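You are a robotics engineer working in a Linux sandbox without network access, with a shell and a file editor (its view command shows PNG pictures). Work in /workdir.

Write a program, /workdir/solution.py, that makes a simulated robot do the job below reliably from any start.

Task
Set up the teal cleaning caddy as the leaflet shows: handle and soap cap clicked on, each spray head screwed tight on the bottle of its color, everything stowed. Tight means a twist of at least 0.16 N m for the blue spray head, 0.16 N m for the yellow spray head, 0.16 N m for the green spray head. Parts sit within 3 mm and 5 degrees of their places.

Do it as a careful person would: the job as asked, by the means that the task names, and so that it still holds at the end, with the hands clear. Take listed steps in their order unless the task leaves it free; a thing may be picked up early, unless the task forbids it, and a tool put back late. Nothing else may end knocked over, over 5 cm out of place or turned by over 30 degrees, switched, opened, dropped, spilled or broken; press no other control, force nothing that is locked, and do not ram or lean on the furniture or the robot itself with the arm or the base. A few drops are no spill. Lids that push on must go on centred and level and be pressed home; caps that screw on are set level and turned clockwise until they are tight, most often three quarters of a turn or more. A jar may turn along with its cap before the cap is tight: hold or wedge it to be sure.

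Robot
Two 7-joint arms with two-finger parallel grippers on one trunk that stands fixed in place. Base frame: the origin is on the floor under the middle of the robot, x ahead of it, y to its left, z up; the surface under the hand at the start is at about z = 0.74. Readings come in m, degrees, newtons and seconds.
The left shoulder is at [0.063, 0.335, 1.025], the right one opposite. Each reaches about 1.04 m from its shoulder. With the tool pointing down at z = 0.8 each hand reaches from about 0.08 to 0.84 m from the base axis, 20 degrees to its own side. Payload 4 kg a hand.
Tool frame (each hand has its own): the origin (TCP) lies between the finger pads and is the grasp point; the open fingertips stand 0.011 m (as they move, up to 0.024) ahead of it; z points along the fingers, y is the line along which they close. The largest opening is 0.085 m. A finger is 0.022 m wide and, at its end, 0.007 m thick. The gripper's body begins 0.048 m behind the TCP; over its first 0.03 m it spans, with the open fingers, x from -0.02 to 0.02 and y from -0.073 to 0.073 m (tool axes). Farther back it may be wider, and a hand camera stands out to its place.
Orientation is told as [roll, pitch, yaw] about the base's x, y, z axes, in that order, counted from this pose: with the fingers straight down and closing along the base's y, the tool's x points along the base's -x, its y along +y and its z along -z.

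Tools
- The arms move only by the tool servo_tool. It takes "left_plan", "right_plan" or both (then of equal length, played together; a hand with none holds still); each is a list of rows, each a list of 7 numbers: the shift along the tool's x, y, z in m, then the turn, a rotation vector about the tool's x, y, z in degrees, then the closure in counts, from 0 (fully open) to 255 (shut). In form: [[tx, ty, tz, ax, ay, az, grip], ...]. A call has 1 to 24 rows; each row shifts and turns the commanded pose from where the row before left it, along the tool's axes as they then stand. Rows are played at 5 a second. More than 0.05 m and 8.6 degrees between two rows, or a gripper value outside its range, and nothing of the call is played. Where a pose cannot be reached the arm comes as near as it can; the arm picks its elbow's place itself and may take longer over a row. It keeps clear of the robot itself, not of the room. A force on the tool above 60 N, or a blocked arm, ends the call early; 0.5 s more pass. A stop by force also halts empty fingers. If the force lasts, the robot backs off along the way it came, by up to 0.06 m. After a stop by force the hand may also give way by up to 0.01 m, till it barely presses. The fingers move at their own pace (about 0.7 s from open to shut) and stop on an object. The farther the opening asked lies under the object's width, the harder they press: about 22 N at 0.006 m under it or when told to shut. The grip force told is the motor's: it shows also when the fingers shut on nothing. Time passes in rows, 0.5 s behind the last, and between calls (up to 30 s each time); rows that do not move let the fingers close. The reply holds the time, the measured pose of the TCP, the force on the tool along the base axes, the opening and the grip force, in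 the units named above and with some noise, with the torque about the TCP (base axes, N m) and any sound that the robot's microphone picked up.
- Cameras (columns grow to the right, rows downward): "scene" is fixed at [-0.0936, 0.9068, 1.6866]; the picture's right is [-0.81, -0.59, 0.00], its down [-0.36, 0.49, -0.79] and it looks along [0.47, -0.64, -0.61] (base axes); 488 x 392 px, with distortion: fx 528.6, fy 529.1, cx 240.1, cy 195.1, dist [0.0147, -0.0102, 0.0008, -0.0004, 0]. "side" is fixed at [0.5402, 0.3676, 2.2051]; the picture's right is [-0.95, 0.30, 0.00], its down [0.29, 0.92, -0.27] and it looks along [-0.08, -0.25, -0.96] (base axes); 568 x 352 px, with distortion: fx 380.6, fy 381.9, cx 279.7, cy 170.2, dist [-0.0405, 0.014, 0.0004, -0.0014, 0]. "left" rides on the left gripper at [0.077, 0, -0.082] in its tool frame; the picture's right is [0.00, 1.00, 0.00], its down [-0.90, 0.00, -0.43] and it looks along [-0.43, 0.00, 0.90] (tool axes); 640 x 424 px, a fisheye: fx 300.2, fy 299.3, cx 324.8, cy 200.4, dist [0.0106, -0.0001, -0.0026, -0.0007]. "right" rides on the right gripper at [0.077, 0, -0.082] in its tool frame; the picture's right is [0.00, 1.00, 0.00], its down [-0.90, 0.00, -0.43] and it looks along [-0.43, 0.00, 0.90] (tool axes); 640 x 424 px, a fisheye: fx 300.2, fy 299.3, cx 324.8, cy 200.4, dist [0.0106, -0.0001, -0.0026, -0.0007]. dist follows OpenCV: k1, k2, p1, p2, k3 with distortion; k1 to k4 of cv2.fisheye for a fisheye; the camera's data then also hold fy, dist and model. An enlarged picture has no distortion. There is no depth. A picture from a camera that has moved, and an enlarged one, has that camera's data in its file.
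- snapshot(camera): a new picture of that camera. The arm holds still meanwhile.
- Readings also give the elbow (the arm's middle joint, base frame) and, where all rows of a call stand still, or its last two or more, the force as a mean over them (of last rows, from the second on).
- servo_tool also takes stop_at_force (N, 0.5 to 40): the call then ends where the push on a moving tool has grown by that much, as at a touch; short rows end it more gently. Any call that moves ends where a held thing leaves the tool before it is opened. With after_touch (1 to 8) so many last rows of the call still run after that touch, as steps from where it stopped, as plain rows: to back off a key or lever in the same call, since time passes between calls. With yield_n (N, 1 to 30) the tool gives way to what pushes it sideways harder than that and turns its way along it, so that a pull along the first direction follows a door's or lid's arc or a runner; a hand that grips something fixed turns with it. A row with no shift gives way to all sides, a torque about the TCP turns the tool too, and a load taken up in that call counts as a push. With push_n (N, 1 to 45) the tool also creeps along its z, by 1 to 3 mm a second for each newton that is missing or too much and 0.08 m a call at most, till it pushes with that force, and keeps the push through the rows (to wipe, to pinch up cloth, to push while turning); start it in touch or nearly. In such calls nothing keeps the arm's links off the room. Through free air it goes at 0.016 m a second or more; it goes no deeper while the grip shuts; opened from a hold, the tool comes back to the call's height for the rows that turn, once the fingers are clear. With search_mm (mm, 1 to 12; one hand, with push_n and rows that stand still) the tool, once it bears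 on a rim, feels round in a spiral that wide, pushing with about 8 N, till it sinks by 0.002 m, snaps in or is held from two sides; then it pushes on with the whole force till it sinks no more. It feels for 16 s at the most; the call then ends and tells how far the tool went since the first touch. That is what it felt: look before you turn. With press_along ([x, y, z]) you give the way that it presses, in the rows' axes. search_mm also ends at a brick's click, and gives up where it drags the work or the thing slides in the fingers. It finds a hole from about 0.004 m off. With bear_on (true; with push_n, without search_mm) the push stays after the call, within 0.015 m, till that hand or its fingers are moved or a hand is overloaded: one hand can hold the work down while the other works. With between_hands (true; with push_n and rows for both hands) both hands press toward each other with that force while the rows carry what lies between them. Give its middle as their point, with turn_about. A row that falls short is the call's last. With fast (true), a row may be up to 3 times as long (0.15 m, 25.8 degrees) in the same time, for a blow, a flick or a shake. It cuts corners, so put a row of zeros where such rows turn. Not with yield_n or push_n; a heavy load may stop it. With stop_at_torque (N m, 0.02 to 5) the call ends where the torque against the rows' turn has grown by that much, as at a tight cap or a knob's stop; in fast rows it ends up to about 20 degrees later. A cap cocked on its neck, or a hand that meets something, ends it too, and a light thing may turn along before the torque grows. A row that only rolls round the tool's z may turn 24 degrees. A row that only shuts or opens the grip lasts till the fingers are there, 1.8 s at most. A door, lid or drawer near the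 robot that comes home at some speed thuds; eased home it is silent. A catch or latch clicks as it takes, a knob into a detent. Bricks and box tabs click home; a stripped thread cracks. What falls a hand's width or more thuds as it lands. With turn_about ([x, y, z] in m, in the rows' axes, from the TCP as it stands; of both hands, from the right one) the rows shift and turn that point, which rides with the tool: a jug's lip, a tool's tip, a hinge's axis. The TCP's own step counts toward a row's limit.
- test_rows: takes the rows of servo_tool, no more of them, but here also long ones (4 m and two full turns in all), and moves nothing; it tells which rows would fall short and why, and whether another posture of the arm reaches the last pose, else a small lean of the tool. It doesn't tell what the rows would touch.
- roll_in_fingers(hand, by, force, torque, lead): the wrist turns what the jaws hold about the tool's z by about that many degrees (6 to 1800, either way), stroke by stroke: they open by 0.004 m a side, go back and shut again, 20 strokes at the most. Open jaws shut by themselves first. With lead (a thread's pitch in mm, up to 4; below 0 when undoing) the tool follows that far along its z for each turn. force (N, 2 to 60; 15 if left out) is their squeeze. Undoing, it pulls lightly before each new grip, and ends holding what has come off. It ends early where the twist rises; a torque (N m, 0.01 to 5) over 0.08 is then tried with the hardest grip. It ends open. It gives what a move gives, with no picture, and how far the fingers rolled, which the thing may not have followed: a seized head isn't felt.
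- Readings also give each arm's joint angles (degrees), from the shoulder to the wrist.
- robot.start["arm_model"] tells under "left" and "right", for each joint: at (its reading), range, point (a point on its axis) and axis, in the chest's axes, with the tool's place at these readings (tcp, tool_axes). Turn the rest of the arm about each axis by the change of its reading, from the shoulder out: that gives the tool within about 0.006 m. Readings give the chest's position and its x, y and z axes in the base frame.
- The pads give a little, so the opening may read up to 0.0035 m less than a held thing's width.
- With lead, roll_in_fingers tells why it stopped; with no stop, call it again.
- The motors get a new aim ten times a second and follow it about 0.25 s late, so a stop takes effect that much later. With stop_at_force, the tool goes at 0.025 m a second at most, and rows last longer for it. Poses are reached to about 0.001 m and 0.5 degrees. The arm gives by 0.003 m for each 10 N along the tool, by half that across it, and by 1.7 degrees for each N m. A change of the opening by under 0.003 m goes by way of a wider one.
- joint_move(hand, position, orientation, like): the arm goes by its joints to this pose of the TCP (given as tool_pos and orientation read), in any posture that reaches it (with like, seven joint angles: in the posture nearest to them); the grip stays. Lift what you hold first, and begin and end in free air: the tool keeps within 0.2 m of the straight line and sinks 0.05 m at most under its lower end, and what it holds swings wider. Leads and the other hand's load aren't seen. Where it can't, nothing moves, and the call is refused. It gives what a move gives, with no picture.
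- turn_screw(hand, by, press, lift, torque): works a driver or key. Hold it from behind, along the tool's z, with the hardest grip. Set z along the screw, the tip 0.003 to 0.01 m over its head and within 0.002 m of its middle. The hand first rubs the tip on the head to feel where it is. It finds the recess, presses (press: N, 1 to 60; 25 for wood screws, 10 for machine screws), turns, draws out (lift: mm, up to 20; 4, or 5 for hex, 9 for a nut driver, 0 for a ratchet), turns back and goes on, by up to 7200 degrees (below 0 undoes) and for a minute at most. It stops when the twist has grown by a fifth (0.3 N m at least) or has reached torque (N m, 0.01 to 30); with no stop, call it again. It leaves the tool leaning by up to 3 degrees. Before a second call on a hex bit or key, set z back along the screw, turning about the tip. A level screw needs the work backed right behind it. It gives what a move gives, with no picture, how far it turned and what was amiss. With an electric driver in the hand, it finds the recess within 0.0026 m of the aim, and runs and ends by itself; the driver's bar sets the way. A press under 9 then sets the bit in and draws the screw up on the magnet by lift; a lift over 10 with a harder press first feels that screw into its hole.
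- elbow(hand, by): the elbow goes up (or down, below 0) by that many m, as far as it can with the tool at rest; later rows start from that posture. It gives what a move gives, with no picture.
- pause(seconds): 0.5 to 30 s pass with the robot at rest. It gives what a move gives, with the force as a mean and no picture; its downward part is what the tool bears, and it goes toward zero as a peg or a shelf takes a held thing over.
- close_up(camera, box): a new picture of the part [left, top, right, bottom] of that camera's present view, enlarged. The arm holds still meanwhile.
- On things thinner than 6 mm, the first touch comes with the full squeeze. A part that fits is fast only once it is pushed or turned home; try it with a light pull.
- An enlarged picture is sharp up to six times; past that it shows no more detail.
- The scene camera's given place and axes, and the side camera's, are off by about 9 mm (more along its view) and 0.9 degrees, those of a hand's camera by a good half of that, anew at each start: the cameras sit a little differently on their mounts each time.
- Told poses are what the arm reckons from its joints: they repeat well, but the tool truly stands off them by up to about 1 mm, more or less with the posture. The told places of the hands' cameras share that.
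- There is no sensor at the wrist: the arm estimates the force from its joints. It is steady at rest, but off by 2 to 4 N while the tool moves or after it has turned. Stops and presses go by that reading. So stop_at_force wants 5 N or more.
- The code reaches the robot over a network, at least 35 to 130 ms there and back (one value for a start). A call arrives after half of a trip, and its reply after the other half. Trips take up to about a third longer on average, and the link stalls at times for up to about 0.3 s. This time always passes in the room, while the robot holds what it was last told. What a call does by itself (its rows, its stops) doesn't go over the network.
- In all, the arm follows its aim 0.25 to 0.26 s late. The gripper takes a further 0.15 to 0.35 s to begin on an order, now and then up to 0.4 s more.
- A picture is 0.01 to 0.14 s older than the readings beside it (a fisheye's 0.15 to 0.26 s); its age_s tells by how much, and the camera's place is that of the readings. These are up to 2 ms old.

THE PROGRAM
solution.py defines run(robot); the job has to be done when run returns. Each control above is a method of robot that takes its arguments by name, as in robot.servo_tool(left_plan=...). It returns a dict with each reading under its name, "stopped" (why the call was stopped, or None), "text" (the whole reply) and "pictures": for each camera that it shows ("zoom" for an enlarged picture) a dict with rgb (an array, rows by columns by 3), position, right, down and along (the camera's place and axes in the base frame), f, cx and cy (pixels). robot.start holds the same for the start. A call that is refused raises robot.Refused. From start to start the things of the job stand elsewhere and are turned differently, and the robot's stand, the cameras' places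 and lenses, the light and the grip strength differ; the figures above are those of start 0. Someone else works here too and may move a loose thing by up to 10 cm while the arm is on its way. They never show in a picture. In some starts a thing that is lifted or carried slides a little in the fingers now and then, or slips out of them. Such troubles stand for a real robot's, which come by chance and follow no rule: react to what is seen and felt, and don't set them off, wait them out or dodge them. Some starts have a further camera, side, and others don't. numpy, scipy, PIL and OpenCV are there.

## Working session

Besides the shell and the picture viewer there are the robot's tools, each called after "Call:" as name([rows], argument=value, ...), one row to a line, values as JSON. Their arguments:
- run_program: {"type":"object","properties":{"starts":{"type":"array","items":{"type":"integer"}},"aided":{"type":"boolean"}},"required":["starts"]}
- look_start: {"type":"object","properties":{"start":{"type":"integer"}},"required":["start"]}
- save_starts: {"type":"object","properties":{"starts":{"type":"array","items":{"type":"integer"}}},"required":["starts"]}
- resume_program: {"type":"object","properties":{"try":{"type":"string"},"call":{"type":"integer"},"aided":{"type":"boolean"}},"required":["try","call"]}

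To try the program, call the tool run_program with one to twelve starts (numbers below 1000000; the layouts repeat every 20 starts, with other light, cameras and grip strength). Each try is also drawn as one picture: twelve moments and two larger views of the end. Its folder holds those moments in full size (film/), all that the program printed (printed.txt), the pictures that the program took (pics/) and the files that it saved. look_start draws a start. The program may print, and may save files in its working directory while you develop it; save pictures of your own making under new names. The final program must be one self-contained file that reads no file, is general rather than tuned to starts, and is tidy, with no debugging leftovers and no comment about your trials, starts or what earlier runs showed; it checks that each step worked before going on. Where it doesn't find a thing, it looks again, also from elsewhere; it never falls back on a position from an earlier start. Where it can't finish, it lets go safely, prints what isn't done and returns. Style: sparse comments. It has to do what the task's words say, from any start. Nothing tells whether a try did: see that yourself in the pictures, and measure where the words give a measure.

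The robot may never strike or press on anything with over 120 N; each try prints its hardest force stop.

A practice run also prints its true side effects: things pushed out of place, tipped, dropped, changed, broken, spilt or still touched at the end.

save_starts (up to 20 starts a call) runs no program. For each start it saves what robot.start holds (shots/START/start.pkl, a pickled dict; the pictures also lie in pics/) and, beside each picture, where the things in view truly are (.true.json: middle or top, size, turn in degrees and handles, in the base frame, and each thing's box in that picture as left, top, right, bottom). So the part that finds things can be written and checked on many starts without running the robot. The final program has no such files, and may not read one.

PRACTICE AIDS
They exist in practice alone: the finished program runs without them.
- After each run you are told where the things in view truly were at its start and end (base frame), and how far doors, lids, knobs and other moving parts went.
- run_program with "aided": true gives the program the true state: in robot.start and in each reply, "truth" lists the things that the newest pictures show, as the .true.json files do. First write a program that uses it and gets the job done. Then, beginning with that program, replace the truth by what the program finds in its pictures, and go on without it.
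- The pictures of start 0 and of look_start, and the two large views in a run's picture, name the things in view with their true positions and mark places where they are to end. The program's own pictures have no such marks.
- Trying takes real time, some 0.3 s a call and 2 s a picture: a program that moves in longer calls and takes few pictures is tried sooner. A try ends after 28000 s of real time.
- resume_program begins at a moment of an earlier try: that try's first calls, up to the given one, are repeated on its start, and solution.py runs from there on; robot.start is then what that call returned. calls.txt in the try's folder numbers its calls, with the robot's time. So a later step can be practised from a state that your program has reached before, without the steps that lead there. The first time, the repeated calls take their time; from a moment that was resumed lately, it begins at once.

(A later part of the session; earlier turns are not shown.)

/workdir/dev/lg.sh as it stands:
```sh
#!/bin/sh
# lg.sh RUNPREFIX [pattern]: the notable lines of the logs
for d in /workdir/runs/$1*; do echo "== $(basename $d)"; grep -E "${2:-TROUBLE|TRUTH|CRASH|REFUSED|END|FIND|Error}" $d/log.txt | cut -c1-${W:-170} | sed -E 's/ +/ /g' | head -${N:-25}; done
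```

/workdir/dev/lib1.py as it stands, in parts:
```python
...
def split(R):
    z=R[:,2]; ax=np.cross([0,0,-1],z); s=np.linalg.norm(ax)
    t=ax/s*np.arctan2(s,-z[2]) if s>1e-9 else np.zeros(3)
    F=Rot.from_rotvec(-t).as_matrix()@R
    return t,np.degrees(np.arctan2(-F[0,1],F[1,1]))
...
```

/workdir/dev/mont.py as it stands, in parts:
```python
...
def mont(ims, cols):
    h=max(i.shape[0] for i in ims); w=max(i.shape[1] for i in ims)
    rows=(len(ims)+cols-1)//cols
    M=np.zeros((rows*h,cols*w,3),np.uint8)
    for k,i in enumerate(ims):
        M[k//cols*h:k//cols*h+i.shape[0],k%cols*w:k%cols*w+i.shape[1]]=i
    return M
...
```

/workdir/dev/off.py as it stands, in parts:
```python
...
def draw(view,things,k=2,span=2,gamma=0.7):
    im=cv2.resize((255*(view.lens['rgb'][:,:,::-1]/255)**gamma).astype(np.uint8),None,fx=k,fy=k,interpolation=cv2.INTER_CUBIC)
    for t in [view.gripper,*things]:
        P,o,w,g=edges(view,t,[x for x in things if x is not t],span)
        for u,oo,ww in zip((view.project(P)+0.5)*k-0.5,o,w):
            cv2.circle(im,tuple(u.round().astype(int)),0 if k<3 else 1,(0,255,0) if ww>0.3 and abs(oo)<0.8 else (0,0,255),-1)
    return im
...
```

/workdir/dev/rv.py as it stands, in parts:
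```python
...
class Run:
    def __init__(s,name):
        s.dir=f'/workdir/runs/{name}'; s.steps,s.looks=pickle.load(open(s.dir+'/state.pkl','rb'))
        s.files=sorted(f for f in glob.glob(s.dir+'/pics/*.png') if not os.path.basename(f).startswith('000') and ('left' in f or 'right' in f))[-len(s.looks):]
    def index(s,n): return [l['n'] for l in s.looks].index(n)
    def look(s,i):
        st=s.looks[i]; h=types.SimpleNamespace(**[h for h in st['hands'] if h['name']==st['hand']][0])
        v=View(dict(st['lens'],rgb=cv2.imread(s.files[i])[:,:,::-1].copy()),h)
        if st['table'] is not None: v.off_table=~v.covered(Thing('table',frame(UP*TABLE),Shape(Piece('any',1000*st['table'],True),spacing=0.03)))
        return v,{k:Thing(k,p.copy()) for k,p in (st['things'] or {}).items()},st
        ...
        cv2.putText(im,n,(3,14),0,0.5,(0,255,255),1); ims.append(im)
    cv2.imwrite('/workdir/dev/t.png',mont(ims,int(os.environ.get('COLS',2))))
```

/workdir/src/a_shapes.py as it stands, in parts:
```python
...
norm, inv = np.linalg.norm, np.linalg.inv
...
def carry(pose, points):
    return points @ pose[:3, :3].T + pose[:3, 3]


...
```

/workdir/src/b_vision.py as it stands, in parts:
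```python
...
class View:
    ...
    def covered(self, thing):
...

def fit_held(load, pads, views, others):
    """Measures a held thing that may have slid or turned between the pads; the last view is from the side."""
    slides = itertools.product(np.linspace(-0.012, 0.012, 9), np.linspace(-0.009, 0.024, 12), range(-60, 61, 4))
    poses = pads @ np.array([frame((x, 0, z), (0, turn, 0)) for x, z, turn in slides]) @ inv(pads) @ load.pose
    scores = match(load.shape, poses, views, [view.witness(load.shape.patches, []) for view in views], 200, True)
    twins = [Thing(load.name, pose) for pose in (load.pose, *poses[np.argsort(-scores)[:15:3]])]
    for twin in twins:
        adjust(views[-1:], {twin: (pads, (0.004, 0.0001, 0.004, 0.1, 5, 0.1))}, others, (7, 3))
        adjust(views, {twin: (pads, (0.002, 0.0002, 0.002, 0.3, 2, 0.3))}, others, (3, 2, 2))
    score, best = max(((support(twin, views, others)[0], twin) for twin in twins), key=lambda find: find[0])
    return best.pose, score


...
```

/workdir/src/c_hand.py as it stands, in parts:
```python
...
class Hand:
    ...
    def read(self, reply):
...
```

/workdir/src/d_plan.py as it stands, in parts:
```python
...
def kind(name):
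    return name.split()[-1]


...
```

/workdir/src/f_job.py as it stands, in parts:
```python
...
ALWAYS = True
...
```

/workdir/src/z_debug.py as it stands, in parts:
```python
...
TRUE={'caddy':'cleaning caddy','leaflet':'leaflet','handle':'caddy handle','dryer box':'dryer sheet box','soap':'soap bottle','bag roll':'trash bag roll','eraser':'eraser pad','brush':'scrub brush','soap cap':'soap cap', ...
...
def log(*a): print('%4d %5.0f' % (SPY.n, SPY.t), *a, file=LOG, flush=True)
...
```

Call:
run_program(starts=[61,63,64,65], aided=true)

```text
start 61: the program ran to its end; ended at 1375 s after 634 calls; force stops 0; side effects: none; picture: runs/025_start61/film.png
truly, at the start (base frame, m): cleaning caddy middle [0.592, -0.041, 0.77], turned -92.0 degrees; blue spray bottle middle [0.481, 0.204, 0.808], turned -113.0 degrees; yellow spray bottle middle [0.702, 0.196, 0.808], turned -88.0 degrees; green spray bottle middle [0.597, 0.159, 0.808], turned -41.0 degrees; dryer sheet box middle [0.739, -0.131, 0.79], turned 82.0 degrees; eraser pad middle [0.519, -0.234, 0.787], turned 156.0 degrees; soap bottle middle [0.451, -0.043, 0.791], turned -123.0 degrees; trash bag roll middle [0.773, -0.518, 0.787], turned -2.0 degrees; scrub brush middle [0.69, -0.271, 0.789], turned 10.0 degrees; caddy handle middle [0.648, -0.427, 0.826], turned -2.0 degrees; blue spray head middle [0.575, 0.357, 0.84], turned -82.0 degrees; yellow spray head middle [0.659, 0.37, 0.84], turned -82.0 degrees; green spray head middle [0.743, 0.382, 0.84], turned -82.0 degrees; soap cap middle [0.555, -0.298, 0.75], turned 60.0 degrees; drying stand middle [0.661, 0.357, 0.8], turned -82.0 degrees
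truly, at the end (base frame, m): cleaning caddy middle [0.553, -0.024, 0.77], turned -91.0 degrees; blue spray bottle middle [0.6, 0.058, 0.812], turned 135.0 degrees; yellow spray bottle middle [0.599, -0.025, 0.812], turned -38.0 degrees; green spray bottle middle [0.599, -0.106, 0.812], turned -176.0 degrees; dryer sheet box middle [0.504, 0.067, 0.794], turned -91.0 degrees; eraser pad middle [0.504, 0.008, 0.791], turned 89.0 degrees; soap bottle middle [0.503, -0.04, 0.795], turned -150.0 degrees; trash bag roll middle [0.503, -0.087, 0.791], turned 73.0 degrees; scrub brush middle [0.502, -0.132, 0.793], turned 84.0 degrees; caddy handle middle [0.553, -0.024, 0.825], turned 89.0 degrees; blue spray head middle [0.613, 0.058, 0.845], turned -180.0 degrees; yellow spray head middle [0.612, -0.025, 0.845], turned 180.0 degrees; green spray head middle [0.613, -0.106, 0.845], turned 180.0 degrees; soap cap middle [0.503, -0.04, 0.844], turned 76.0 degrees

start 63: the program ran to its end; ended at 1045 s after 550 calls; force stops 0; side effects: none; picture: runs/025_start63/film.png
truly, at the start (base frame, m): cleaning caddy middle [0.535, 0.052, 0.77], turned -156.0 degrees; blue spray bottle middle [0.856, 0.3, 0.808], turned -46.0 degrees; yellow spray bottle middle [0.582, 0.255, 0.808], turned -124.0 degrees; green spray bottle middle [0.479, 0.252, 0.808], turned -7.0 degrees; dryer sheet box middle [0.482, -0.189, 0.79], turned 86.0 degrees; eraser pad middle [0.422, -0.275, 0.787], turned 79.0 degrees; soap bottle middle [0.56, -0.132, 0.791], turned 169.0 degrees; trash bag roll middle [0.4, -0.219, 0.787], turned 63.0 degrees; scrub brush middle [0.639, -0.121, 0.789], turned -178.0 degrees; caddy handle middle [0.512, -0.367, 0.826],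 turned -4.0 degrees; blue spray head middle [0.474, 0.397, 0.84], turned -95.0 degrees; yellow spray head middle [0.559, 0.389, 0.84], turned -95.0 degrees; green spray head middle [0.643, 0.381, 0.84], turned -95.0 degrees; soap cap middle [0.543, -0.518, 0.75], turned 146.0 degrees; drying stand middle [0.558, 0.376, 0.8], turned -95.0 degrees; slotted holder middle [0.512, -0.366, 0.758], turned -94.0 degrees
truly, at the end (base frame, m): cleaning caddy middle [0.536, 0.052, 0.77], turned -156.0 degrees; blue spray bottle middle [0.632, 0.042, 0.812], turned -115.0 degrees; yellow spray bottle middle [0.555, 0.009, 0.812], turned 167.0 degrees; green spray bottle middle [0.481, -0.026, 0.812], turned -78.0 degrees; dryer sheet box middle [0.598, 0.136, 0.794], turned -156.0 degrees; eraser pad middle [0.543, 0.109, 0.791], turned -156.0 degrees; soap bottle middle [0.5, 0.089, 0.795], turned -107.0 degrees; trash bag roll middle [0.459, 0.071, 0.791], turned -3.0 degrees; scrub brush middle [0.417, 0.053, 0.793], turned 176.0 degrees; caddy handle middle [0.536, 0.052, 0.825], turned 24.0 degrees; blue spray head middle [0.637, 0.03, 0.845], turned 115.0 degrees; yellow spray head middle [0.56, -0.003, 0.845], turned 114.0 degrees; green spray head middle [0.486, -0.038, 0.845], turned 114.0 degrees; soap cap middle [0.5, 0.089, 0.844], turned -114.0 degrees; drying stand middle [0.558, 0.376, 0.8], turned -95.0 degrees; slotted holder middle [0.512, -0.366, 0.758], turned -93.0 degrees

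start 64: the program ran to its end; ended at 324 s after 172 calls; force stops 0; side effects: kit yellow head is still touched; picture: runs/025_start64/film.png
truly, at the start (base frame, m): cleaning caddy middle [0.476, 0.099, 0.77], turned -5.0 degrees; blue spray bottle middle [0.355, 0.36, 0.808], turned 69.0 degrees; yellow spray bottle middle [0.544, 0.252, 0.808], turned 102.0 degrees; green spray bottle middle [0.454, 0.255, 0.808], turned 78.0 degrees; dryer sheet box middle [0.534, -0.092, 0.79], turned -100.0 degrees; eraser pad middle [0.483, -0.19, 0.787], turned 28.0 degrees; soap bottle middle [0.43, -0.058, 0.791], turned 40.0 degrees; trash bag roll middle [0.745, -0.196, 0.787], turned 69.0 degrees; scrub brush middle [0.579, -0.201, 0.789], turned 104.0 degrees; caddy handle middle [0.598, -0.376, 0.826], turned 11.0 degrees; blue spray head middle [0.54, 0.39, 0.84], turned -55.0 degrees; yellow spray head middle [0.609, 0.439, 0.84], turned -55.0 degrees; green spray head middle [0.679, 0.487, 0.84], turned -55.0 degrees; soap cap middle [0.608, -0.061, 0.75], turned 95.0 degrees; drying stand middle [0.617, 0.428, 0.8], turned -55.0 degrees
truly, at the end (base frame, m): cleaning caddy middle [0.475, 0.099, 0.77], turned -5.0 degrees; blue spray bottle middle [0.397, 0.153, 0.812], turned 33.0 degrees; yellow spray bottle middle [0.479, 0.146, 0.812], turned -174.0 degrees; green spray bottle middle [0.56, 0.139, 0.812], turned 103.0 degrees; dryer sheet box middle [0.534, -0.092, 0.79], turned -100.0 degrees; eraser pad middle [0.483, -0.19, 0.787], turned 28.0 degrees; soap bottle middle [0.43, -0.058, 0.791], turned 40.0 degrees; trash bag roll middle [0.745, -0.196, 0.787], turned 69.0 degrees; scrub brush middle [0.579, -0.201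, 0.789], turned 104.0 degrees; caddy handle middle [0.475, 0.099, 0.825], turned -5.0 degrees; blue spray head middle [0.639, 0.279, 0.763], turned 111.0 degrees; yellow spray head middle [0.44, 0.531, 1.08], turned -152.0 degrees; green spray head middle [0.679, 0.487, 0.84], turned -55.0 degrees; soap cap middle [0.608, -0.061, 0.75], turned 95.0 degrees; drying stand middle [0.617, 0.428, 0.8], turned -55.0 degrees; slotted holder middle [0.598, -0.375, 0.758], turned -78.0 degrees

start 65: the program ran to its end; ended at 1193 s after 587 calls; force stops 0; side effects: none; picture: runs/025_start65/film.png
truly, at the start (base frame, m): cleaning caddy middle [0.579, 0.045, 0.77], turned 88.0 degrees; blue spray bottle middle [0.417, 0.074, 0.808], turned 82.0 degrees; yellow spray bottle middle [0.733, 0.337, 0.808], turned -90.0 degrees; green spray bottle middle [0.412, 0.236, 0.808], turned 161.0 degrees; dryer sheet box middle [0.68, -0.241, 0.79], turned 148.0 degrees; eraser pad middle [0.6, -0.241, 0.787], turned -145.0 degrees; soap bottle middle [0.409, -0.107, 0.791], turned -138.0 degrees; trash bag roll middle [0.43, -0.026, 0.787], turned 148.0 degrees; scrub brush middle [0.454, -0.51, 0.789], turned 126.0 degrees; caddy handle middle [0.667, -0.371, 0.826], turned -2.0 degrees; blue spray head middle [0.476, 0.378, 0.84], turned -90.0 degrees; yellow spray head middle [0.561, 0.378, 0.84], turned -90.0 degrees; green spray head middle [0.646, 0.378, 0.84], turned -90.0 degrees; soap cap middle [0.461, -0.28, 0.75], turned -61.0 degrees; drying stand middle [0.561, 0.365, 0.8], turned -90.0 degrees
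truly, at the end (base frame, m): cleaning caddy middle [0.581, 0.046, 0.77], turned 88.0 degrees; blue spray bottle middle [0.531, -0.035, 0.812], turned -16.0 degrees; yellow spray bottle middle [0.532, 0.047, 0.812], turned 133.0 degrees; green spray bottle middle [0.535, 0.129, 0.812], turned 42.0 degrees; dryer sheet box middle [0.629, -0.047, 0.794], turned -92.0 degrees; eraser pad middle [0.63, 0.015, 0.791], turned -92.0 degrees; soap bottle middle [0.63, 0.06, 0.795], turned -111.0 degrees; trash bag roll middle [0.632, 0.108, 0.791], turned -19.0 degrees; scrub brush middle [0.635, 0.152, 0.793], turned 169.0 degrees; caddy handle middle [0.581, 0.046, 0.825], turned 88.0 degrees; blue spray head middle [0.518, -0.035, 0.845], turned -2.0 degrees; yellow spray head middle [0.519, 0.047, 0.845], turned -2.0 degrees; green spray head middle [0.522, 0.13, 0.845], turned -2.0 degrees; soap cap middle [0.63, 0.06, 0.844], turned -67.0 degrees; drying stand middle [0.561, 0.365, 0.8], turned -90.0 degrees
```

```bash
cd /workdir
N=30 dev/lg.sh 025
```

```text
== 025_start61
 213 441 TRUTH blue spray head moved [ 18. -14. -6.] yaw -105 tilt 0
 240 491 TROUBLE the yellow head didn't go home
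 248 504 TRUTH cleaning caddy moved [-45. 10. 0.] yaw 2 tilt 0
 248 504 TRUTH blue spray bottle moved [-48. 13. 0.] yaw 2 tilt 0
 248 504 TRUTH yellow spray bottle moved [-162. 91. 185.] yaw 32 tilt 1
 248 504 TRUTH green spray bottle moved [-40. 12. 0.] yaw 0 tilt 0
 248 504 TRUTH soap bottle moved [-10. 0. 0.] yaw 3 tilt 0
 248 504 TRUTH caddy handle moved [-45. 10. 0.] yaw 2 tilt 0
 248 504 TRUTH blue spray head moved [-48. 13. 0.] yaw 3 tilt 0
 255 517 TRUTH yellow spray bottle moved [157. -88. -65.] yaw -32 tilt 0
 255 517 TROUBLE the caddy isn't where it was
 256 519 FIND caddy
 261 532 TRUTH yellow spray bottle moved [-244. 543. 107.] yaw 59 tilt 18
 270 559 TRUTH yellow spray bottle moved [ 88. -454. -37.] yaw -27 tilt 0
 276 570 TRUTH yellow spray bottle moved [111. -76. -68.] yaw -30 tilt 0
 281 579 TRUTH yellow spray bottle moved [ 6. -3. -106.] yaw 0 tilt 0
 289 590 TRUTH yellow spray bottle moved [ 0. 4. -16.] yaw 0 tilt 0
 343 790 TRUTH blue spray bottle moved [ 4. -1. 0.] yaw 0 tilt 0
 343 790 TRUTH yellow spray bottle moved [ 1. -4. 0.] yaw 31 tilt 0
 343 790 TRUTH yellow spray head moved [ 3. 3. -6.] yaw 30 tilt 0
 365 837 TROUBLE the green head met something
 430 1021 TRUTH green spray head moved [ 18. -14. -6.] yaw -105 tilt 0
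 488 1121 TRUTH dryer sheet box moved [0. 5. 0.] yaw -1 tilt 0
 490 1133 TROUBLE the soap isn't where it was
 491 1135 FIND soap
 634 1375 END cpu 133
== 025_start63
 206 421 TRUTH blue spray head moved [-7. -7. -6.] yaw -45 tilt 0
 272 558 TRUTH yellow spray head moved [-4. -3. -6.] yaw -30 tilt 0
 304 613 TROUBLE the green head didn't go home
 349 710 TRUTH green spray head moved [-4. -6. -6.] yaw -29 tilt 0
 550 1045 END cpu 134
== 025_start64
 146 278 TROUBLE stopped in row 14 (left hand): the held thing left the tool; the commanded pose is now the measured one
 146 278 TROUBLE the blue head isn't where it was
 148 281 FIND blue head
 150 285 TROUBLE no clear way for the left hand
 162 304 TROUBLE no clear way for the left hand
 163 306 TROUBLE no clear way for the left hand
 164 309 TROUBLE no clear way for the left hand
 165 311 TROUBLE no clear way for the left hand
 168 314 TROUBLE the left hand fell short by 0.045 m and 1 degrees
 172 324 END cpu 85
== 025_start65
 205 417 TRUTH blue spray head moved [-15. 12. -6.] yaw -104 tilt 0
 234 474 TROUBLE the yellow head didn't go home
 299 668 TRUTH yellow spray head moved [-16. 11. -6.] yaw -105 tilt 0
 360 793 TRUTH green spray head moved [-18. 12. -6.] yaw -105 tilt 0
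 474 992 TRUTH soap cap moved [-31. -75. 0.] yaw -3 tilt 0
 474 992 TROUBLE the soap cap isn't where it was
 475 994 FIND soap cap
 587 1193 END cpu 128
```

```bash
cd /workdir; sed -n '/FIT blue head/,$p' runs/025_start64/log.txt | cut -c1-180 | sed -E 's/ +/ /g' | head -70
```

```text
 136 260 FIT blue head
 136 260 plan_move blue head blue bottle (blue bottle [ 0. 0. 127.] 0.109) 0.108 -> (0.2776 left pitch 0 w 19 open 49 roll -60) 
 137 265 travel left [547.2 378.1 969.8] -> None [-16. 29. -16. 84. 9. 68. 53.]
 138 265 measure blue head 0.3 -> (0.5847 140) by [ 0.3 0.3 -0. ] -0.5 err [ 0.1 -1. 0.2] yaw -0.2 tilt 0.0/0
 140 269 feel left [547.5 378.4 912.1] 10 -> False lag [ 0.3 -0.4 -0.3] w 49.9/0 F [2.5 0.5 0.9]
 142 270 measure blue head 0.3 -> (0.5169 165) by [-0.4 0.2 -0.1] 0.2 err [-0.4 -0.8 0.1] yaw 0.0 tilt 0.0/0
 143 272 jaws left 0 -> None lag [ 0.4 -0.3 0. ] w 19.7/26 F [1.4 1.5 0.9]
 145 275 check_load left None -> None err [ -0.5 -0.2 107.8] yaw -0.2 tilt 0.2/0
 146 278 stopped: stopped in row 14 (left hand): the held thing left the tool
 146 278 heard: thud
 146 278 TROUBLE stopped in row 14 (left hand): the held thing left the tool; the commanded pose is now the measured one
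 146 278 RECOVER 
 146 278 TROUBLE the blue head isn't where it was
 147 279 jaws left 0.012 -> None lag [ 1.3 2. -0.1] w 11.9/0 F [ 1.5 0.4 -0.8]
 148 281 FIND blue head
 149 285 travel left [ 566.7 222.6 1083.4] -> None [ 4. 34. 1. 54. -15. 99. -64.]
 150 285 TROUBLE no clear way for the left hand
 150 285 FIT yellow head
 150 285 plan_move yellow head yellow bottle (yellow bottle [ 0. 0. 127.] 0.109) 0.108 -> (0.7057 left pitch 8 w 19 open 49 roll 106) 
 152 293 travel left [616.1 427.8 969.6] -> None [ -4. 36. 19. 71. -20. 72. -100.]
 153 293 measure yellow head 0.3 -> (0.6795 147) by [ 0.4 -0.2 -0. ] 0.6 err [ 0.7 -1.7 0.3] yaw -0.1 tilt 0.0/0
 155 297 feel left [616.5 427.6 913. ] 10 -> False lag [-0.7 -0.2 -0.8] w 49.9/0 F [-0.5 1.5 -1.2]
 158 299 measure yellow head 0.3 -> (0.5403 163) by [ 0.4 -0.3 -0. ] -0.6 err [ 1.3 -1.9 0.3] yaw -0.7 tilt 0.0/0
 159 301 jaws left 0 -> None lag [ 0.7 0.1 -0.1] w 19.7/26 F [-0.1 1.7 -0.9]
 162 304 check_load left None -> None err [ 0.4 -1.8 108.5] yaw -0.3 tilt 0.2/0
 162 304 TROUBLE no clear way for the left hand
 162 304 RECOVER 
 163 306 FIT yellow head
 163 306 check_load left None -> None err [ 0.4 -2.2 178.4] yaw -0.2 tilt 0.2/0
 163 306 TROUBLE no clear way for the left hand
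 163 306 RECOVER 
 164 309 FIT yellow head
 164 309 check_load left None -> None err [ 0.2 -1.8 248.3] yaw -0.2 tilt 0.2/0
 164 309 TROUBLE no clear way for the left hand
 164 309 RECOVER 
 165 311 FIT yellow head
 165 311 check_load left None -> None err [-77.7 -15.7 318.4] yaw -0.2 tilt 0.2/0
 165 311 TROUBLE no clear way for the left hand
 165 311 RECOVER 
 168 314 TROUBLE the left hand fell short by 0.045 m and 1 degrees
 168 314 PARK left
 171 321 travel left [ 420. 520. 1150.] -> None [-50. 15. -30. 72. 8. 95. -7.]
 172 324 END cpu 85
```

```bash
cd /workdir; f(){ awk -v a=$2 -v b=$3 '$1>=a && $1<=b' runs/025_start$1/log.txt | grep -vE "travel|PARK|TRUTH" | cut -c1-190 | sed -E 's/ +/ /g'; echo; }; f 61 224 243; f 63 288 318; f 65 222 252
```

```text
 229 472 inspect left -> 0.5697 yellow head base [-0. -0. -0.2] turn [-0. -0.3 -0.1] err [-0.7 -0.5 0.3] yaw 0.2 tilt 0.2/0
 232 477 measure caddy 0.42 -> (0.594 164) by [ 0.6 -0.2 0. ] 0.1 err [ 0.1 -0.5 -0.4] yaw -0.3 tilt 0.0/0
 232 477 measure yellow bottle -> (0 0) by [0. 0. 0.] 0.0 err [ 0.3 -0.1 -0.3] yaw 0.0 tilt 0.0/0
 232 477 check_load left -> None err [ 2.1 -1. 4.3] yaw -0.3 tilt 0.1/3
 234 484 feel left [639.1 -39.7 940.1] -> False lag [ 0.1 0.3 -1.3] w 19.5/28 F [ 1.2 -0.2 1. ]
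 236 485 measure caddy 0.42 -> (0.6347 157) by [-0.4 0. -0. ] -0.1 err [-0.3 -0.5 -0.5] yaw -0.4 tilt 0.0/0
 236 485 measure yellow bottle -> (0.569 31) by [ 0.4 -0. 0.1] 0.0 err [ 0.3 -0.2 -0.3] yaw 0.0 tilt 0.0/0
 236 485 check_load left -> None err [ 1.5 -0.7 4.3] yaw -0.3 tilt 0.1/3
 239 490 stopped: stopped in row 5 (left hand): touch
 239 490 feel left [639.1 -39.8 921.1] -> True lag [0. 0. 0.] w 19.5/28 F [-1.1 0.4 0.7]
 240 491 TROUBLE the yellow head didn't go home
 240 491 RECOVER 
 242 494 FIT yellow head
 242 494 check_load left None -> None err [ 1.9 -1.4 64.7] yaw -0.3 tilt 0.4/3

 293 595 inspect left -> 0.5244 green head base [ 0.7 -0. 0.2] turn [-0. 0.6 -0. ] err [-0.4 0.4 -0.1] yaw -0.2 tilt 0.4/0
 297 602 measure caddy 0.42 -> (0.5606 208) by [ 0.2 -0.5 -0.1] 0.1 err [ 0.4 -0.2 -1.6] yaw 0.5 tilt 0.0/0
 297 602 measure green bottle -> (0.3518 101) by [0. 0. 0.] -0.0 err [ 1.4 0.7 -1.5] yaw 0.0 tilt 0.0/0
 297 602 check_load left -> None err [-0.2 1. -0. ] yaw -0.5 tilt 0.1/0
 299 608 feel left [480.7 -24.6 937.9] -> False lag [-0.8 -0.2 -0.4] w 19.5/42 F [-0.4 -0.3 0.5]
 301 610 measure caddy 0.42 -> (0.6311 137) by [-0.4 0.3 0.1] -0.1 err [ 0. 0.1 -1.5] yaw 0.4 tilt 0.0/0
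 301 610 measure green bottle -> (0.3868 147) by [0. 0. 0.] 0.0 err [ 0.8 1. -1.4] yaw 0.0 tilt 0.0/0
 301 610 check_load left -> None err [ 2. -1.1 2.8] yaw 0.5 tilt 0.1/4
 303 612 stopped: stopped in row 4 (left hand): touch
 303 612 feel left [480.1 -24.2 919. ] -> True lag [0. 0. 0.] w 19.5/41 F [ 1.3 -1.8 1.7]
 304 613 TROUBLE the green head didn't go home
 304 613 RECOVER 
 305 615 FIT green head
 305 615 check_load left None -> None err [ 2. -0.3 69.8] yaw 0.5 tilt 0.1/4
 312 629 inspect left -> 0.5468 green head base [-1.6 -0. 1.5] turn [ 0. -3.4 -0.1] err [ 0.1 -0.1 0.6] yaw 0.1 tilt 3.3/4
 316 636 measure caddy 0.42 -> (0.6112 183) by [ 0.8 -0.2 -0.1] -0.0 err [ 0.8 -0.1 -1.6] yaw 0.4 tilt 0.0/0
 316 636 measure green bottle -> (0.3407 80) by [0. 0. 0.] 0.0 err [ 1.5 0.9 -1.5] yaw 0.0 tilt 0.0/0
 316 636 check_load left -> None err [ 0.8 -0.1 0.1] yaw 0.2 tilt 0.1/0
 318 642 feel left [479.5 -23.4 939.4] -> False lag [-1.3 1. -0.9] w 19.5/42 F [-1.1 1.5 -0.6]

 224 456 inspect left -> 0.5083 yellow head base [ 0.5 -0. -0.1] turn [-0. 0.4 -0. ] err [-1.1 -0. -0.4] yaw 0.1 tilt 0.2/0
 227 462 measure caddy 0.42 -> (0.6439 215) by [ 0.4 0.1 -0.1] -0.0 err [-0.4 0.3 -0.9] yaw 0.1 tilt 0.1/0
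 227 462 measure yellow bottle -> (0.3328 66) by [0. 0. 0.] 0.0 err [ 1.6 0.9 -0.9] yaw 0.0 tilt 0.1/0
 227 462 check_load left -> None err [ 0.3 0.4 -0.1] yaw 0.0 tilt 0.2/1
 229 469 feel left [531.6 47. 938.3] -> False lag [ 0.2 0.7 -0.7] w 19.6/32 F [ 0.2 -1.2 -0.6]
 231 470 measure caddy 0.42 -> (0.7523 134) by [-0.1 0.4 -0. ] -0.0 err [-0.5 0.7 -0.9] yaw 0.1 tilt 0.1/0
 231 470 measure yellow bottle -> (0.2442 89) by [0. 0. 0.] -0.0 err [ 1.5 1.3 -0.9] yaw 0.0 tilt 0.1/0
 231 470 check_load left -> None err [0. 1. 0.3] yaw 0.0 tilt 0.2/1
 233 473 stopped: stopped in row 4 (left hand): touch
 233 473 feel left [531.5 47.3 919.3] -> True lag [0. 0. 0.] w 19.6/32 F [0. 1.4 1.3]
 234 474 TROUBLE the yellow head didn't go home
 234 474 RECOVER 
 235 476 FIT yellow head
 235 476 check_load left None -> None err [-1. 1.8 64.5] yaw 0.1 tilt 0.3/1
 241 491 inspect left -> 0.5251 yellow head base [-0.1 -0. 0.3] turn [-0. -0.1 -0. ] err [-0.4 0.7 0.2] yaw 0.2 tilt 0.2/1
 244 497 measure caddy 0.42 -> (0.6631 217) by [ 0.1 -0.5 -0.1] -0.0 err [-0.4 0.1 -1. ] yaw 0.1 tilt 0.1/0
 244 497 measure yellow bottle -> (0.3113 70) by [0. 0. 0.] 0.0 err [ 1.6 0.8 -1. ] yaw 0.0 tilt 0.1/0
 244 497 check_load left -> None err [ 0.3 0.3 -0.3] yaw 0.2 tilt 0.2/1
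 246 504 feel left [531.5 46.8 938.5] -> False lag [ 0.2 0.4 -1.2] w 19.6/32 F [0.3 1.6 1. ]
 248 505 measure caddy 0.42 -> (0.7374 144) by [0.3 0.6 0. ] 0.0 err [-0.1 0.7 -0.9] yaw 0.1 tilt 0.1/0
 248 505 measure yellow bottle -> (0.2664 89) by [0. 0. 0.] 0.0 err [ 1.9 1.3 -0.9] yaw 0.0 tilt 0.1/0
 248 505 check_load left -> None err [ 0.7 0.7 -0.3] yaw 0.2 tilt 0.1/1
 250 508 feel left [531.8 47.3 919.6] -> False lag [0.5 0.4 3.9] w 19.6/32 F [-0.4 -0.8 6. ]
 251 509 RELEASE left yellow bottle [ 0. 0. 127.]
 252 511 jaws left 0.0266 -> None lag [ 0.5 0.5 -0.9] w 26.9/0 F [ 0.3 -2.8 -0.5]
```

```bash
cd /workdir; grep -h "inspect" runs/025_start6*/log.txt | sed -E 's/ +/ /g; s/ inspect//; s/ -> / /; s/\[ /[/g' | cut -c1-140
```

```text
 30 90 right 0.6469 handle base [-0.5 0.2 0.9] turn [-0.1 -0. 0. ] err [-0.4 -0.9 -0.3] yaw 0.1 tilt 0.1/1
 58 141 left 0.6961 blue bottle base [-0.4 -0.1 -1.5] turn [0. -0.5 0. ] err [0.4 -0.1 1.7] yaw 0.0 tilt 0.4/0
 92 194 left 0.6949 yellow bottle base [0.4 0. -1.4] turn [-0. -0.5 -0. ] err [-0.1 0.5 1.9] yaw 0.0 tilt 0.3/0
 132 254 left 0.6591 green bottle base [0.7 0. -1.1] turn [-0. -0.2 -0. ] err [0.4 0.5 1.3] yaw 0.0 tilt 0.3/0
 162 304 left 0.6123 blue head base [0.2 -0. -0.7] turn [-0. 0.2 0. ] err [0.3 -0.7 1.1] yaw -0.1 tilt 0.2/0
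 229 472 left 0.5697 yellow head base [-0. -0. -0.2] turn [-0. -0.3 -0.1] err [-0.7 -0.5 0.3] yaw 0.2 tilt 0.2/0
 251 510 left 0.5454 yellow head base [-1.3 -0. 3.4] turn [0. -1.2 -0. ] err [-0.2 -0.7 -0.5] yaw -0.2 tilt 1.6/1
 273 565 left 0.556 yellow head base [-0. -0. 0.1] turn [0. 0.1 -0. ] err [-0.2 0.2 0. ] yaw 0.1 tilt 0.2/0
 360 827 left 0.5176 green head base [-1.9 -0. -0.8] turn [-0. 0.1 -0. ] err [-1. -0. -0.2] yaw -0.0 tilt 0.3/1
 372 852 left 0.5825 green head base [2.7 -0. 2.7] turn [-0. 4.9 -0. ] err [1.2 0.1 -0.9] yaw -0.2 tilt 5.2/5
 445 1051 right 0.5421 dryer box base [-0. 0.1 -0.2] turn [-0. -0.5 0.1] err [-0.5 0.3 -0.7] yaw -0.0 tilt 0.5/0
 475 1104 right 0.4148 eraser base [-0.2 -0. -1.1] turn [0. -0.3 -0. ] err [0.2 0.2 1.2] yaw -0.2 tilt 0.4/0
 514 1181 right 0.6044 soap base [0.2 0. -1.5] turn [-0. -0.2 -0. ] err [0.6 0.5 0.9] yaw 0.0 tilt 0.5/0
 548 1238 right 0.121 soap cap base [0. 0. 0.] turn [0. 0. 0.] err [-0.7 0.6 -0.3] yaw 0.0 tilt 0.3/0
 585 1294 right 0.5852 bag roll base [-0. -0.1 -1.1] turn [0.1 -0.5 0. ] err [0.5 0.6 1.4] yaw 0.0 tilt 0.8/0
 617 1347 right 0.6809 brush base [0.7 -0.1 -0.9] turn [0. 0. 0.] err [-0.2 0.1 0.2] yaw 0.0 tilt 0.0/0
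 31 91 right 0.741 handle base [-0.1 0.2 1.9] turn [-0.1 0.1 0. ] err [-0.2 -0.4 -2.4] yaw -0.0 tilt 0.4/1
 69 155 left 0.6035 blue bottle base [0.1 0. -0.5] turn [-0. -0.1 -0. ] err [1.2 -0.1 0.9] yaw 0.0 tilt 0.1/0
 100 204 left 0.6818 yellow bottle base [-1.1 -0.1 -0.9] turn [0. -0.8 0. ] err [0.7 0.6 1.2] yaw 0.0 tilt 0.7/0
 129 252 left 0.6874 green bottle base [-0.5 0.2 -1.1] turn [-0.1 -0.5 -0. ] err [1.1 -0.2 1.2] yaw 0.0 tilt 0.5/0
 158 302 left 0.5333 blue head base [0.8 -0. -0.2] turn [0. -0.4 -0. ] err [0.1 0.1 0. ] yaw 0.2 tilt 0.2/0
 229 460 left 0.5091 yellow head base [0.7 -0. -0. ] turn [-0. 0.5 -0. ] err [-0.3 0.3 0.5] yaw -0.2 tilt 0.5/1
 293 595 left 0.5244 green head base [0.7 -0. 0.2] turn [-0. 0.6 -0. ] err [-0.4 0.4 -0.1] yaw -0.2 tilt 0.4/0
 312 629 left 0.5468 green head base [-1.6 -0. 1.5] turn [0. -3.4 -0.1] err [0.1 -0.1 0.6] yaw 0.1 tilt 3.3/4
 368 742 left 0.578 dryer box base [-0.2 -0.1 0.7] turn [0. -0.1 -0. ] err [-0.1 0.3 -0.9] yaw 0.3 tilt 0.2/0
 404 802 right 0.361 eraser base [0.1 0. -0.8] turn [-0. 0.1 -0. ] err [-0.3 0.2 0. ] yaw 0.1 tilt 0.2/0
 437 857 right 0.7797 soap base [-0.6 0. -0.9] turn [-0. -0.5 0. ] err [-0.4 0.8 0.1] yaw 0.0 tilt 0.6/0
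 474 920 right 0.1384 soap cap base [0. 0. 0.] turn [0. 0. 0.] err [-0.5 0.4 -0.7] yaw 0.0 tilt 0.2/0
 505 971 right 0.6524 bag roll base [-0.5 -0. 0.7] turn [0. -0.4 0. ] err [-0.4 -0.2 -0.6] yaw 0.0 tilt 0.2/0
 534 1019 right 0.6901 brush base [1. 0. 0.3] turn [-0. 0.2 -0. ] err [-0.2 -0.4 0.3] yaw 0.0 tilt 0.1/0
 28 88 right 0.7598 handle base [-0.5 0.1 1.7] turn [-0. -0.2 -0. ] err [0.4 -1.4 -1.5] yaw -0.1 tilt 0.2/1
 59 140 left 0.6843 blue bottle base [-2.6 -0.1 2.9] turn [0. -1.4 0. ] err [-0.3 -0. 0.9] yaw 0.0 tilt 1.3/1
 91 189 left 0.6376 yellow bottle base [-0.2 -0. -1.1] turn [-0. -0.4 -0. ] err [0. -0.3 0.8] yaw 0.0 tilt 0.3/0
 123 241 left 0.6774 green bottle base [-0. -0. -1.1] turn [-0. -0.2 -0. ] err [-0.4 0.5 0.7] yaw 0.0 tilt 0.1/0
 29 89 right 0.6671 handle base [-2.5 0.1 1.2] turn [-0.1 0.1 0. ] err [-0.6 -0.4 -0.9] yaw -0.2 tilt 0.2/1
 65 151 left 0.6584 blue bottle base [-0.2 0.1 -1.2] turn [-0.1 -0.4 -0. ] err [0.6 0.3 1.5] yaw 0.0 tilt 0.5/0
 97 202 left 0.5329 yellow bottle base [0. 0.1 -1.8] turn [-0. -0.4 -0. ] err [-0. -0. 1.5] yaw 0.0 tilt 0.6/0
 127 248 left 0.6642 green bottle base [-0.7 0.2 -1.3] turn [-0.1 -0.7 0. ] err [-0.4 -0.1 1.8] yaw 0.0 tilt 0.9/1
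 157 298 left 0.5287 blue head base [1. -0. -0.1] turn [0. 0.8 -0. ] err [0.3 0.5 0.5] yaw -0.1 tilt 0.9/0
 224 456 left 0.5083 yellow head base [0.5 -0. -0.1] turn [-0. 0.4 -0. ] err [-1.1 -0. -0.4] yaw 0.1 tilt 0.2/0
 241 491 left 0.5251 yellow head base [-0.1 -0. 0.3] turn [-0. -0.1 -0. ] err [-0.4 0.7 0.2] yaw 0.2 tilt 0.2/1
 319 704 left 0.5357 green head base [1. -0. -0.3] turn [-0. 0.5 -0. ] err [-0.1 0.8 0.7] yaw 0.0 tilt 0.4/0
 380 830 right 0.2961 dryer box base [-0.4 0. 2.7] turn [-0. -0.2 0. ] err [-0.9 0.6 -3.7] yaw 0.3 tilt 0.3/0
 414 887 right 0.4622 eraser base [-0.8 -0. -0.1] turn [0. -0.7 -0. ] err [-0.3 -0.7 -0.2] yaw 0.2 tilt 0.6/0
 453 952 left 0.6076 soap base [0. 0.2 -1.1] turn [-0.1 -0.4 0. ] err [-0. -0.3 1.5] yaw 0.0 tilt 0.8/1
 497 1036 right 0.3603 soap cap base [0.3 -0. -0.3] turn [0. 0.1 0. ] err [0.2 -0.5 -0.4] yaw 0.0 tilt 0.1/1
 535 1104 left 0.6689 bag roll base [-0.1 -0.1 -0.3] turn [0. -0.3 -0. ] err [0.1 -0.1 0.8] yaw 0.0 tilt 0.5/0
 570 1164 right 0.661 brush base [-0.1 -0.1 -0.6] turn [0.1 0. 0. ] err [-0.5 0.4 0.5] yaw 0.0 tilt 0.3/0
```

```bash
cd /workdir; export OMP_NUM_THREADS=1 OPENBLAS_NUM_THREADS=1; python3 - <<'E'
s=open('src/b_vision.py').read()
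a=s.index('def fit_held(')
s=s[:a]+'''def steadiness(before, view, load):
    """The share of a held thing's level edges that are still where the earlier picture has them."""
    def ridges(image):
        change = norm(cv2.Sobel(np.log(cv2.blur(image, (3, 1)) + 25), -1, 0, 1, scale=1 / 8), axis=2)
        return change * (change >= cv2.dilate(change, np.ones((5, 1), np.uint8)))

    old, new = ridges(before.image), cv2.dilate(ridges(view.image), np.ones((3, 1), np.uint8))
    weight = np.minimum(old, 0.12) * (old > 0.035) * view.covered(load) * ~view.covered(view.gripper)
    shares = [(weight * (np.roll(new, shift, 0) > np.clip(0.35 * old, 0.02, 0.04))).sum() for shift in range(-16, 17)]
    return np.array(shares) / (weight.sum() + 1e-6), weight.sum()


'''+s[a:]
open('src/b_vision.py','w').write(s)
E
cd dev; cat > q5.py <<'E'
from rv import *
np.set_printoptions(precision=2,suppress=True,linewidth=200); out={}
for name in sys.argv[1:]:
    R=Run(name); ref={}
    for i,st in enumerate(R.looks):
        h=[h for h in st['hands'] if h['name']==st['hand']][0]
        if not h['load']: ref.pop(st['hand'],None); continue
        v,T,st=R.look(i); t=T[h['load']]; tr=st['truth'].get(TRUE[t.name]); c=carry(inv(v.tool),np.array(tr['centre'])) if tr else None
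        if st['hand'] in ref and c is not None:
            v0,c0=ref[st['hand']]; sh,w=steadiness(v0,v,t); d=1000*norm(c-c0)
            out.setdefault((kind(t.name),d>2.2),[]).append((sh[16],max(sh[:13].max(),sh[20:].max()),w,d,name[-2:],st['n']))
            if d<2.2: continue
        ref[st['hand']]=(v,c)
for k in sorted(out):
    r=sorted(out[k],key=lambda x:x[0]-x[1],reverse=bool(k[1])); print(k,len(r),'med %.2f'%np.median([x[0] for x in r]),' '.join('%.2f/%.2f(w%.0f d%.1f %s@%d)'%x for x in r[:5]))
E
python3 q5.py 025_start61 025_start63 025_start64 025_start65
```

```text
('bottle', np.False_) 35 med 0.85 0.62/0.45(w42 d1.3 63@72) 0.64/0.37(w42 d0.9 63@77) 0.65/0.37(w42 d1.6 63@66) 0.79/0.45(w47 d0.6 61@139) 0.80/0.45(w56 d0.7 65@104)
('bottle', np.True_) 1 med 0.58 0.58/0.42(w77 d3.9 64@56)
('box', np.False_) 9 med 0.59 0.47/0.31(w75 d0.9 65@385) 0.57/0.41(w37 d0.7 63@377) 0.50/0.31(w75 d0.3 65@389) 0.58/0.32(w85 d1.1 65@378) 0.59/0.24(w46 d0.4 61@454)
('brush', np.False_) 9 med 0.76 0.68/0.41(w119 d0.2 61@621) 0.70/0.41(w119 d0.6 61@625) 0.75/0.43(w116 d0.7 65@567) 0.76/0.42(w116 d0.2 65@573) 0.78/0.44(w116 d0.7 65@577)
('cap', np.False_) 9 med 0.63 0.60/0.49(w51 d0.6 65@500) 0.65/0.51(w34 d0.8 61@557) 0.61/0.46(w34 d0.5 61@551) 0.61/0.46(w51 d0.8 65@505) 0.63/0.44(w50 d1.2 65@494)
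('eraser', np.False_) 9 med 0.56 0.56/0.44(w30 d0.6 65@422) 0.49/0.37(w33 d1.0 61@482) 0.50/0.36(w33 d0.7 61@478) 0.47/0.31(w33 d1.1 61@473) 0.61/0.44(w30 d0.9 65@418)
('handle', np.False_) 12 med 0.55 0.36/0.35(w32 d1.0 61@33) 0.39/0.37(w32 d0.2 61@37) 0.44/0.38(w47 d1.0 65@33) 0.48/0.41(w47 d1.0 65@37) 0.53/0.45(w47 d0.5 65@27)
('head', np.False_) 36 med 0.55 0.41/0.44(w36 d0.8 61@358) 0.43/0.40(w50 d0.8 63@240) 0.42/0.36(w42 d0.3 65@239) 0.45/0.39(w50 d0.9 63@234) 0.47/0.40(w43 d0.7 61@377)
('head', np.True_) 4 med 0.24 0.53/0.40(w32 d2.2 61@281) 0.24/0.42(w35 d4.0 61@363) 0.23/0.44(w40 d5.1 61@232) 0.11/0.43(w47 d3.9 63@301)
('roll', np.False_) 9 med 0.78 0.67/0.44(w82 d0.8 61@589) 0.66/0.42(w82 d0.6 61@595) 0.73/0.42(w81 d0.9 61@582) 0.82/0.50(w51 d0.5 63@508) 0.78/0.44(w51 d0.4 63@512)
('soap', np.False_) 9 med 0.80 0.73/0.45(w52 d0.6 61@522) 0.73/0.42(w52 d1.1 61@511) 0.75/0.41(w52 d0.8 61@518) 0.75/0.38(w46 d1.3 63@435) 0.80/0.42(w46 d0.7 63@441)
```

```bash
cd /workdir/dev; export OMP_NUM_THREADS=1 OPENBLAS_NUM_THREADS=1; cat > v2.py <<'E'
"""v2.py RUN:call ... crops of looks (env BOX,K,COLS,RAW)"""
from rv import *
ims=[]; k=float(os.environ.get('K',1)); a,b,c,d=map(int,os.environ.get('BOX','0,0,640,424').split(',')); runs={}
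for x in sys.argv[1:]:
    r,n=x.split(':'); r=os.path.basename(glob.glob('/workdir/runs/'+r.replace('_','_start'))[0]); R=runs.setdefault(r,Run(r))
    i=[j for j,l in enumerate(R.looks) if l['n']>=int(n)][0]; v,T,st=R.look(i)
    im=draw(v,[] if os.environ.get('RAW') else list(T.values()),k=2)[2*b:2*d,2*a:2*c]; im=cv2.resize(im,None,fx=k/2,fy=k/2,interpolation=cv2.INTER_AREA)
    cv2.putText(im,'%s:%d'%(r[-3:],st['n']),(3,14),0,0.5,(0,255,255),1); ims.append(im)
cv2.imwrite('/workdir/dev/t.png',mont(ims,int(os.environ.get('COLS',4))))
E
RAW=1 BOX=200,100,440,424 K=1.05 COLS=6 python3 v2.py 025_61:220 025_61:226 025_61:232 025_61:236 025_61:352 025_61:358 025_64:52 025_64:56 025_61:23 025_61:33 025_61:470 025_61:482
```

```text
(no output)
```

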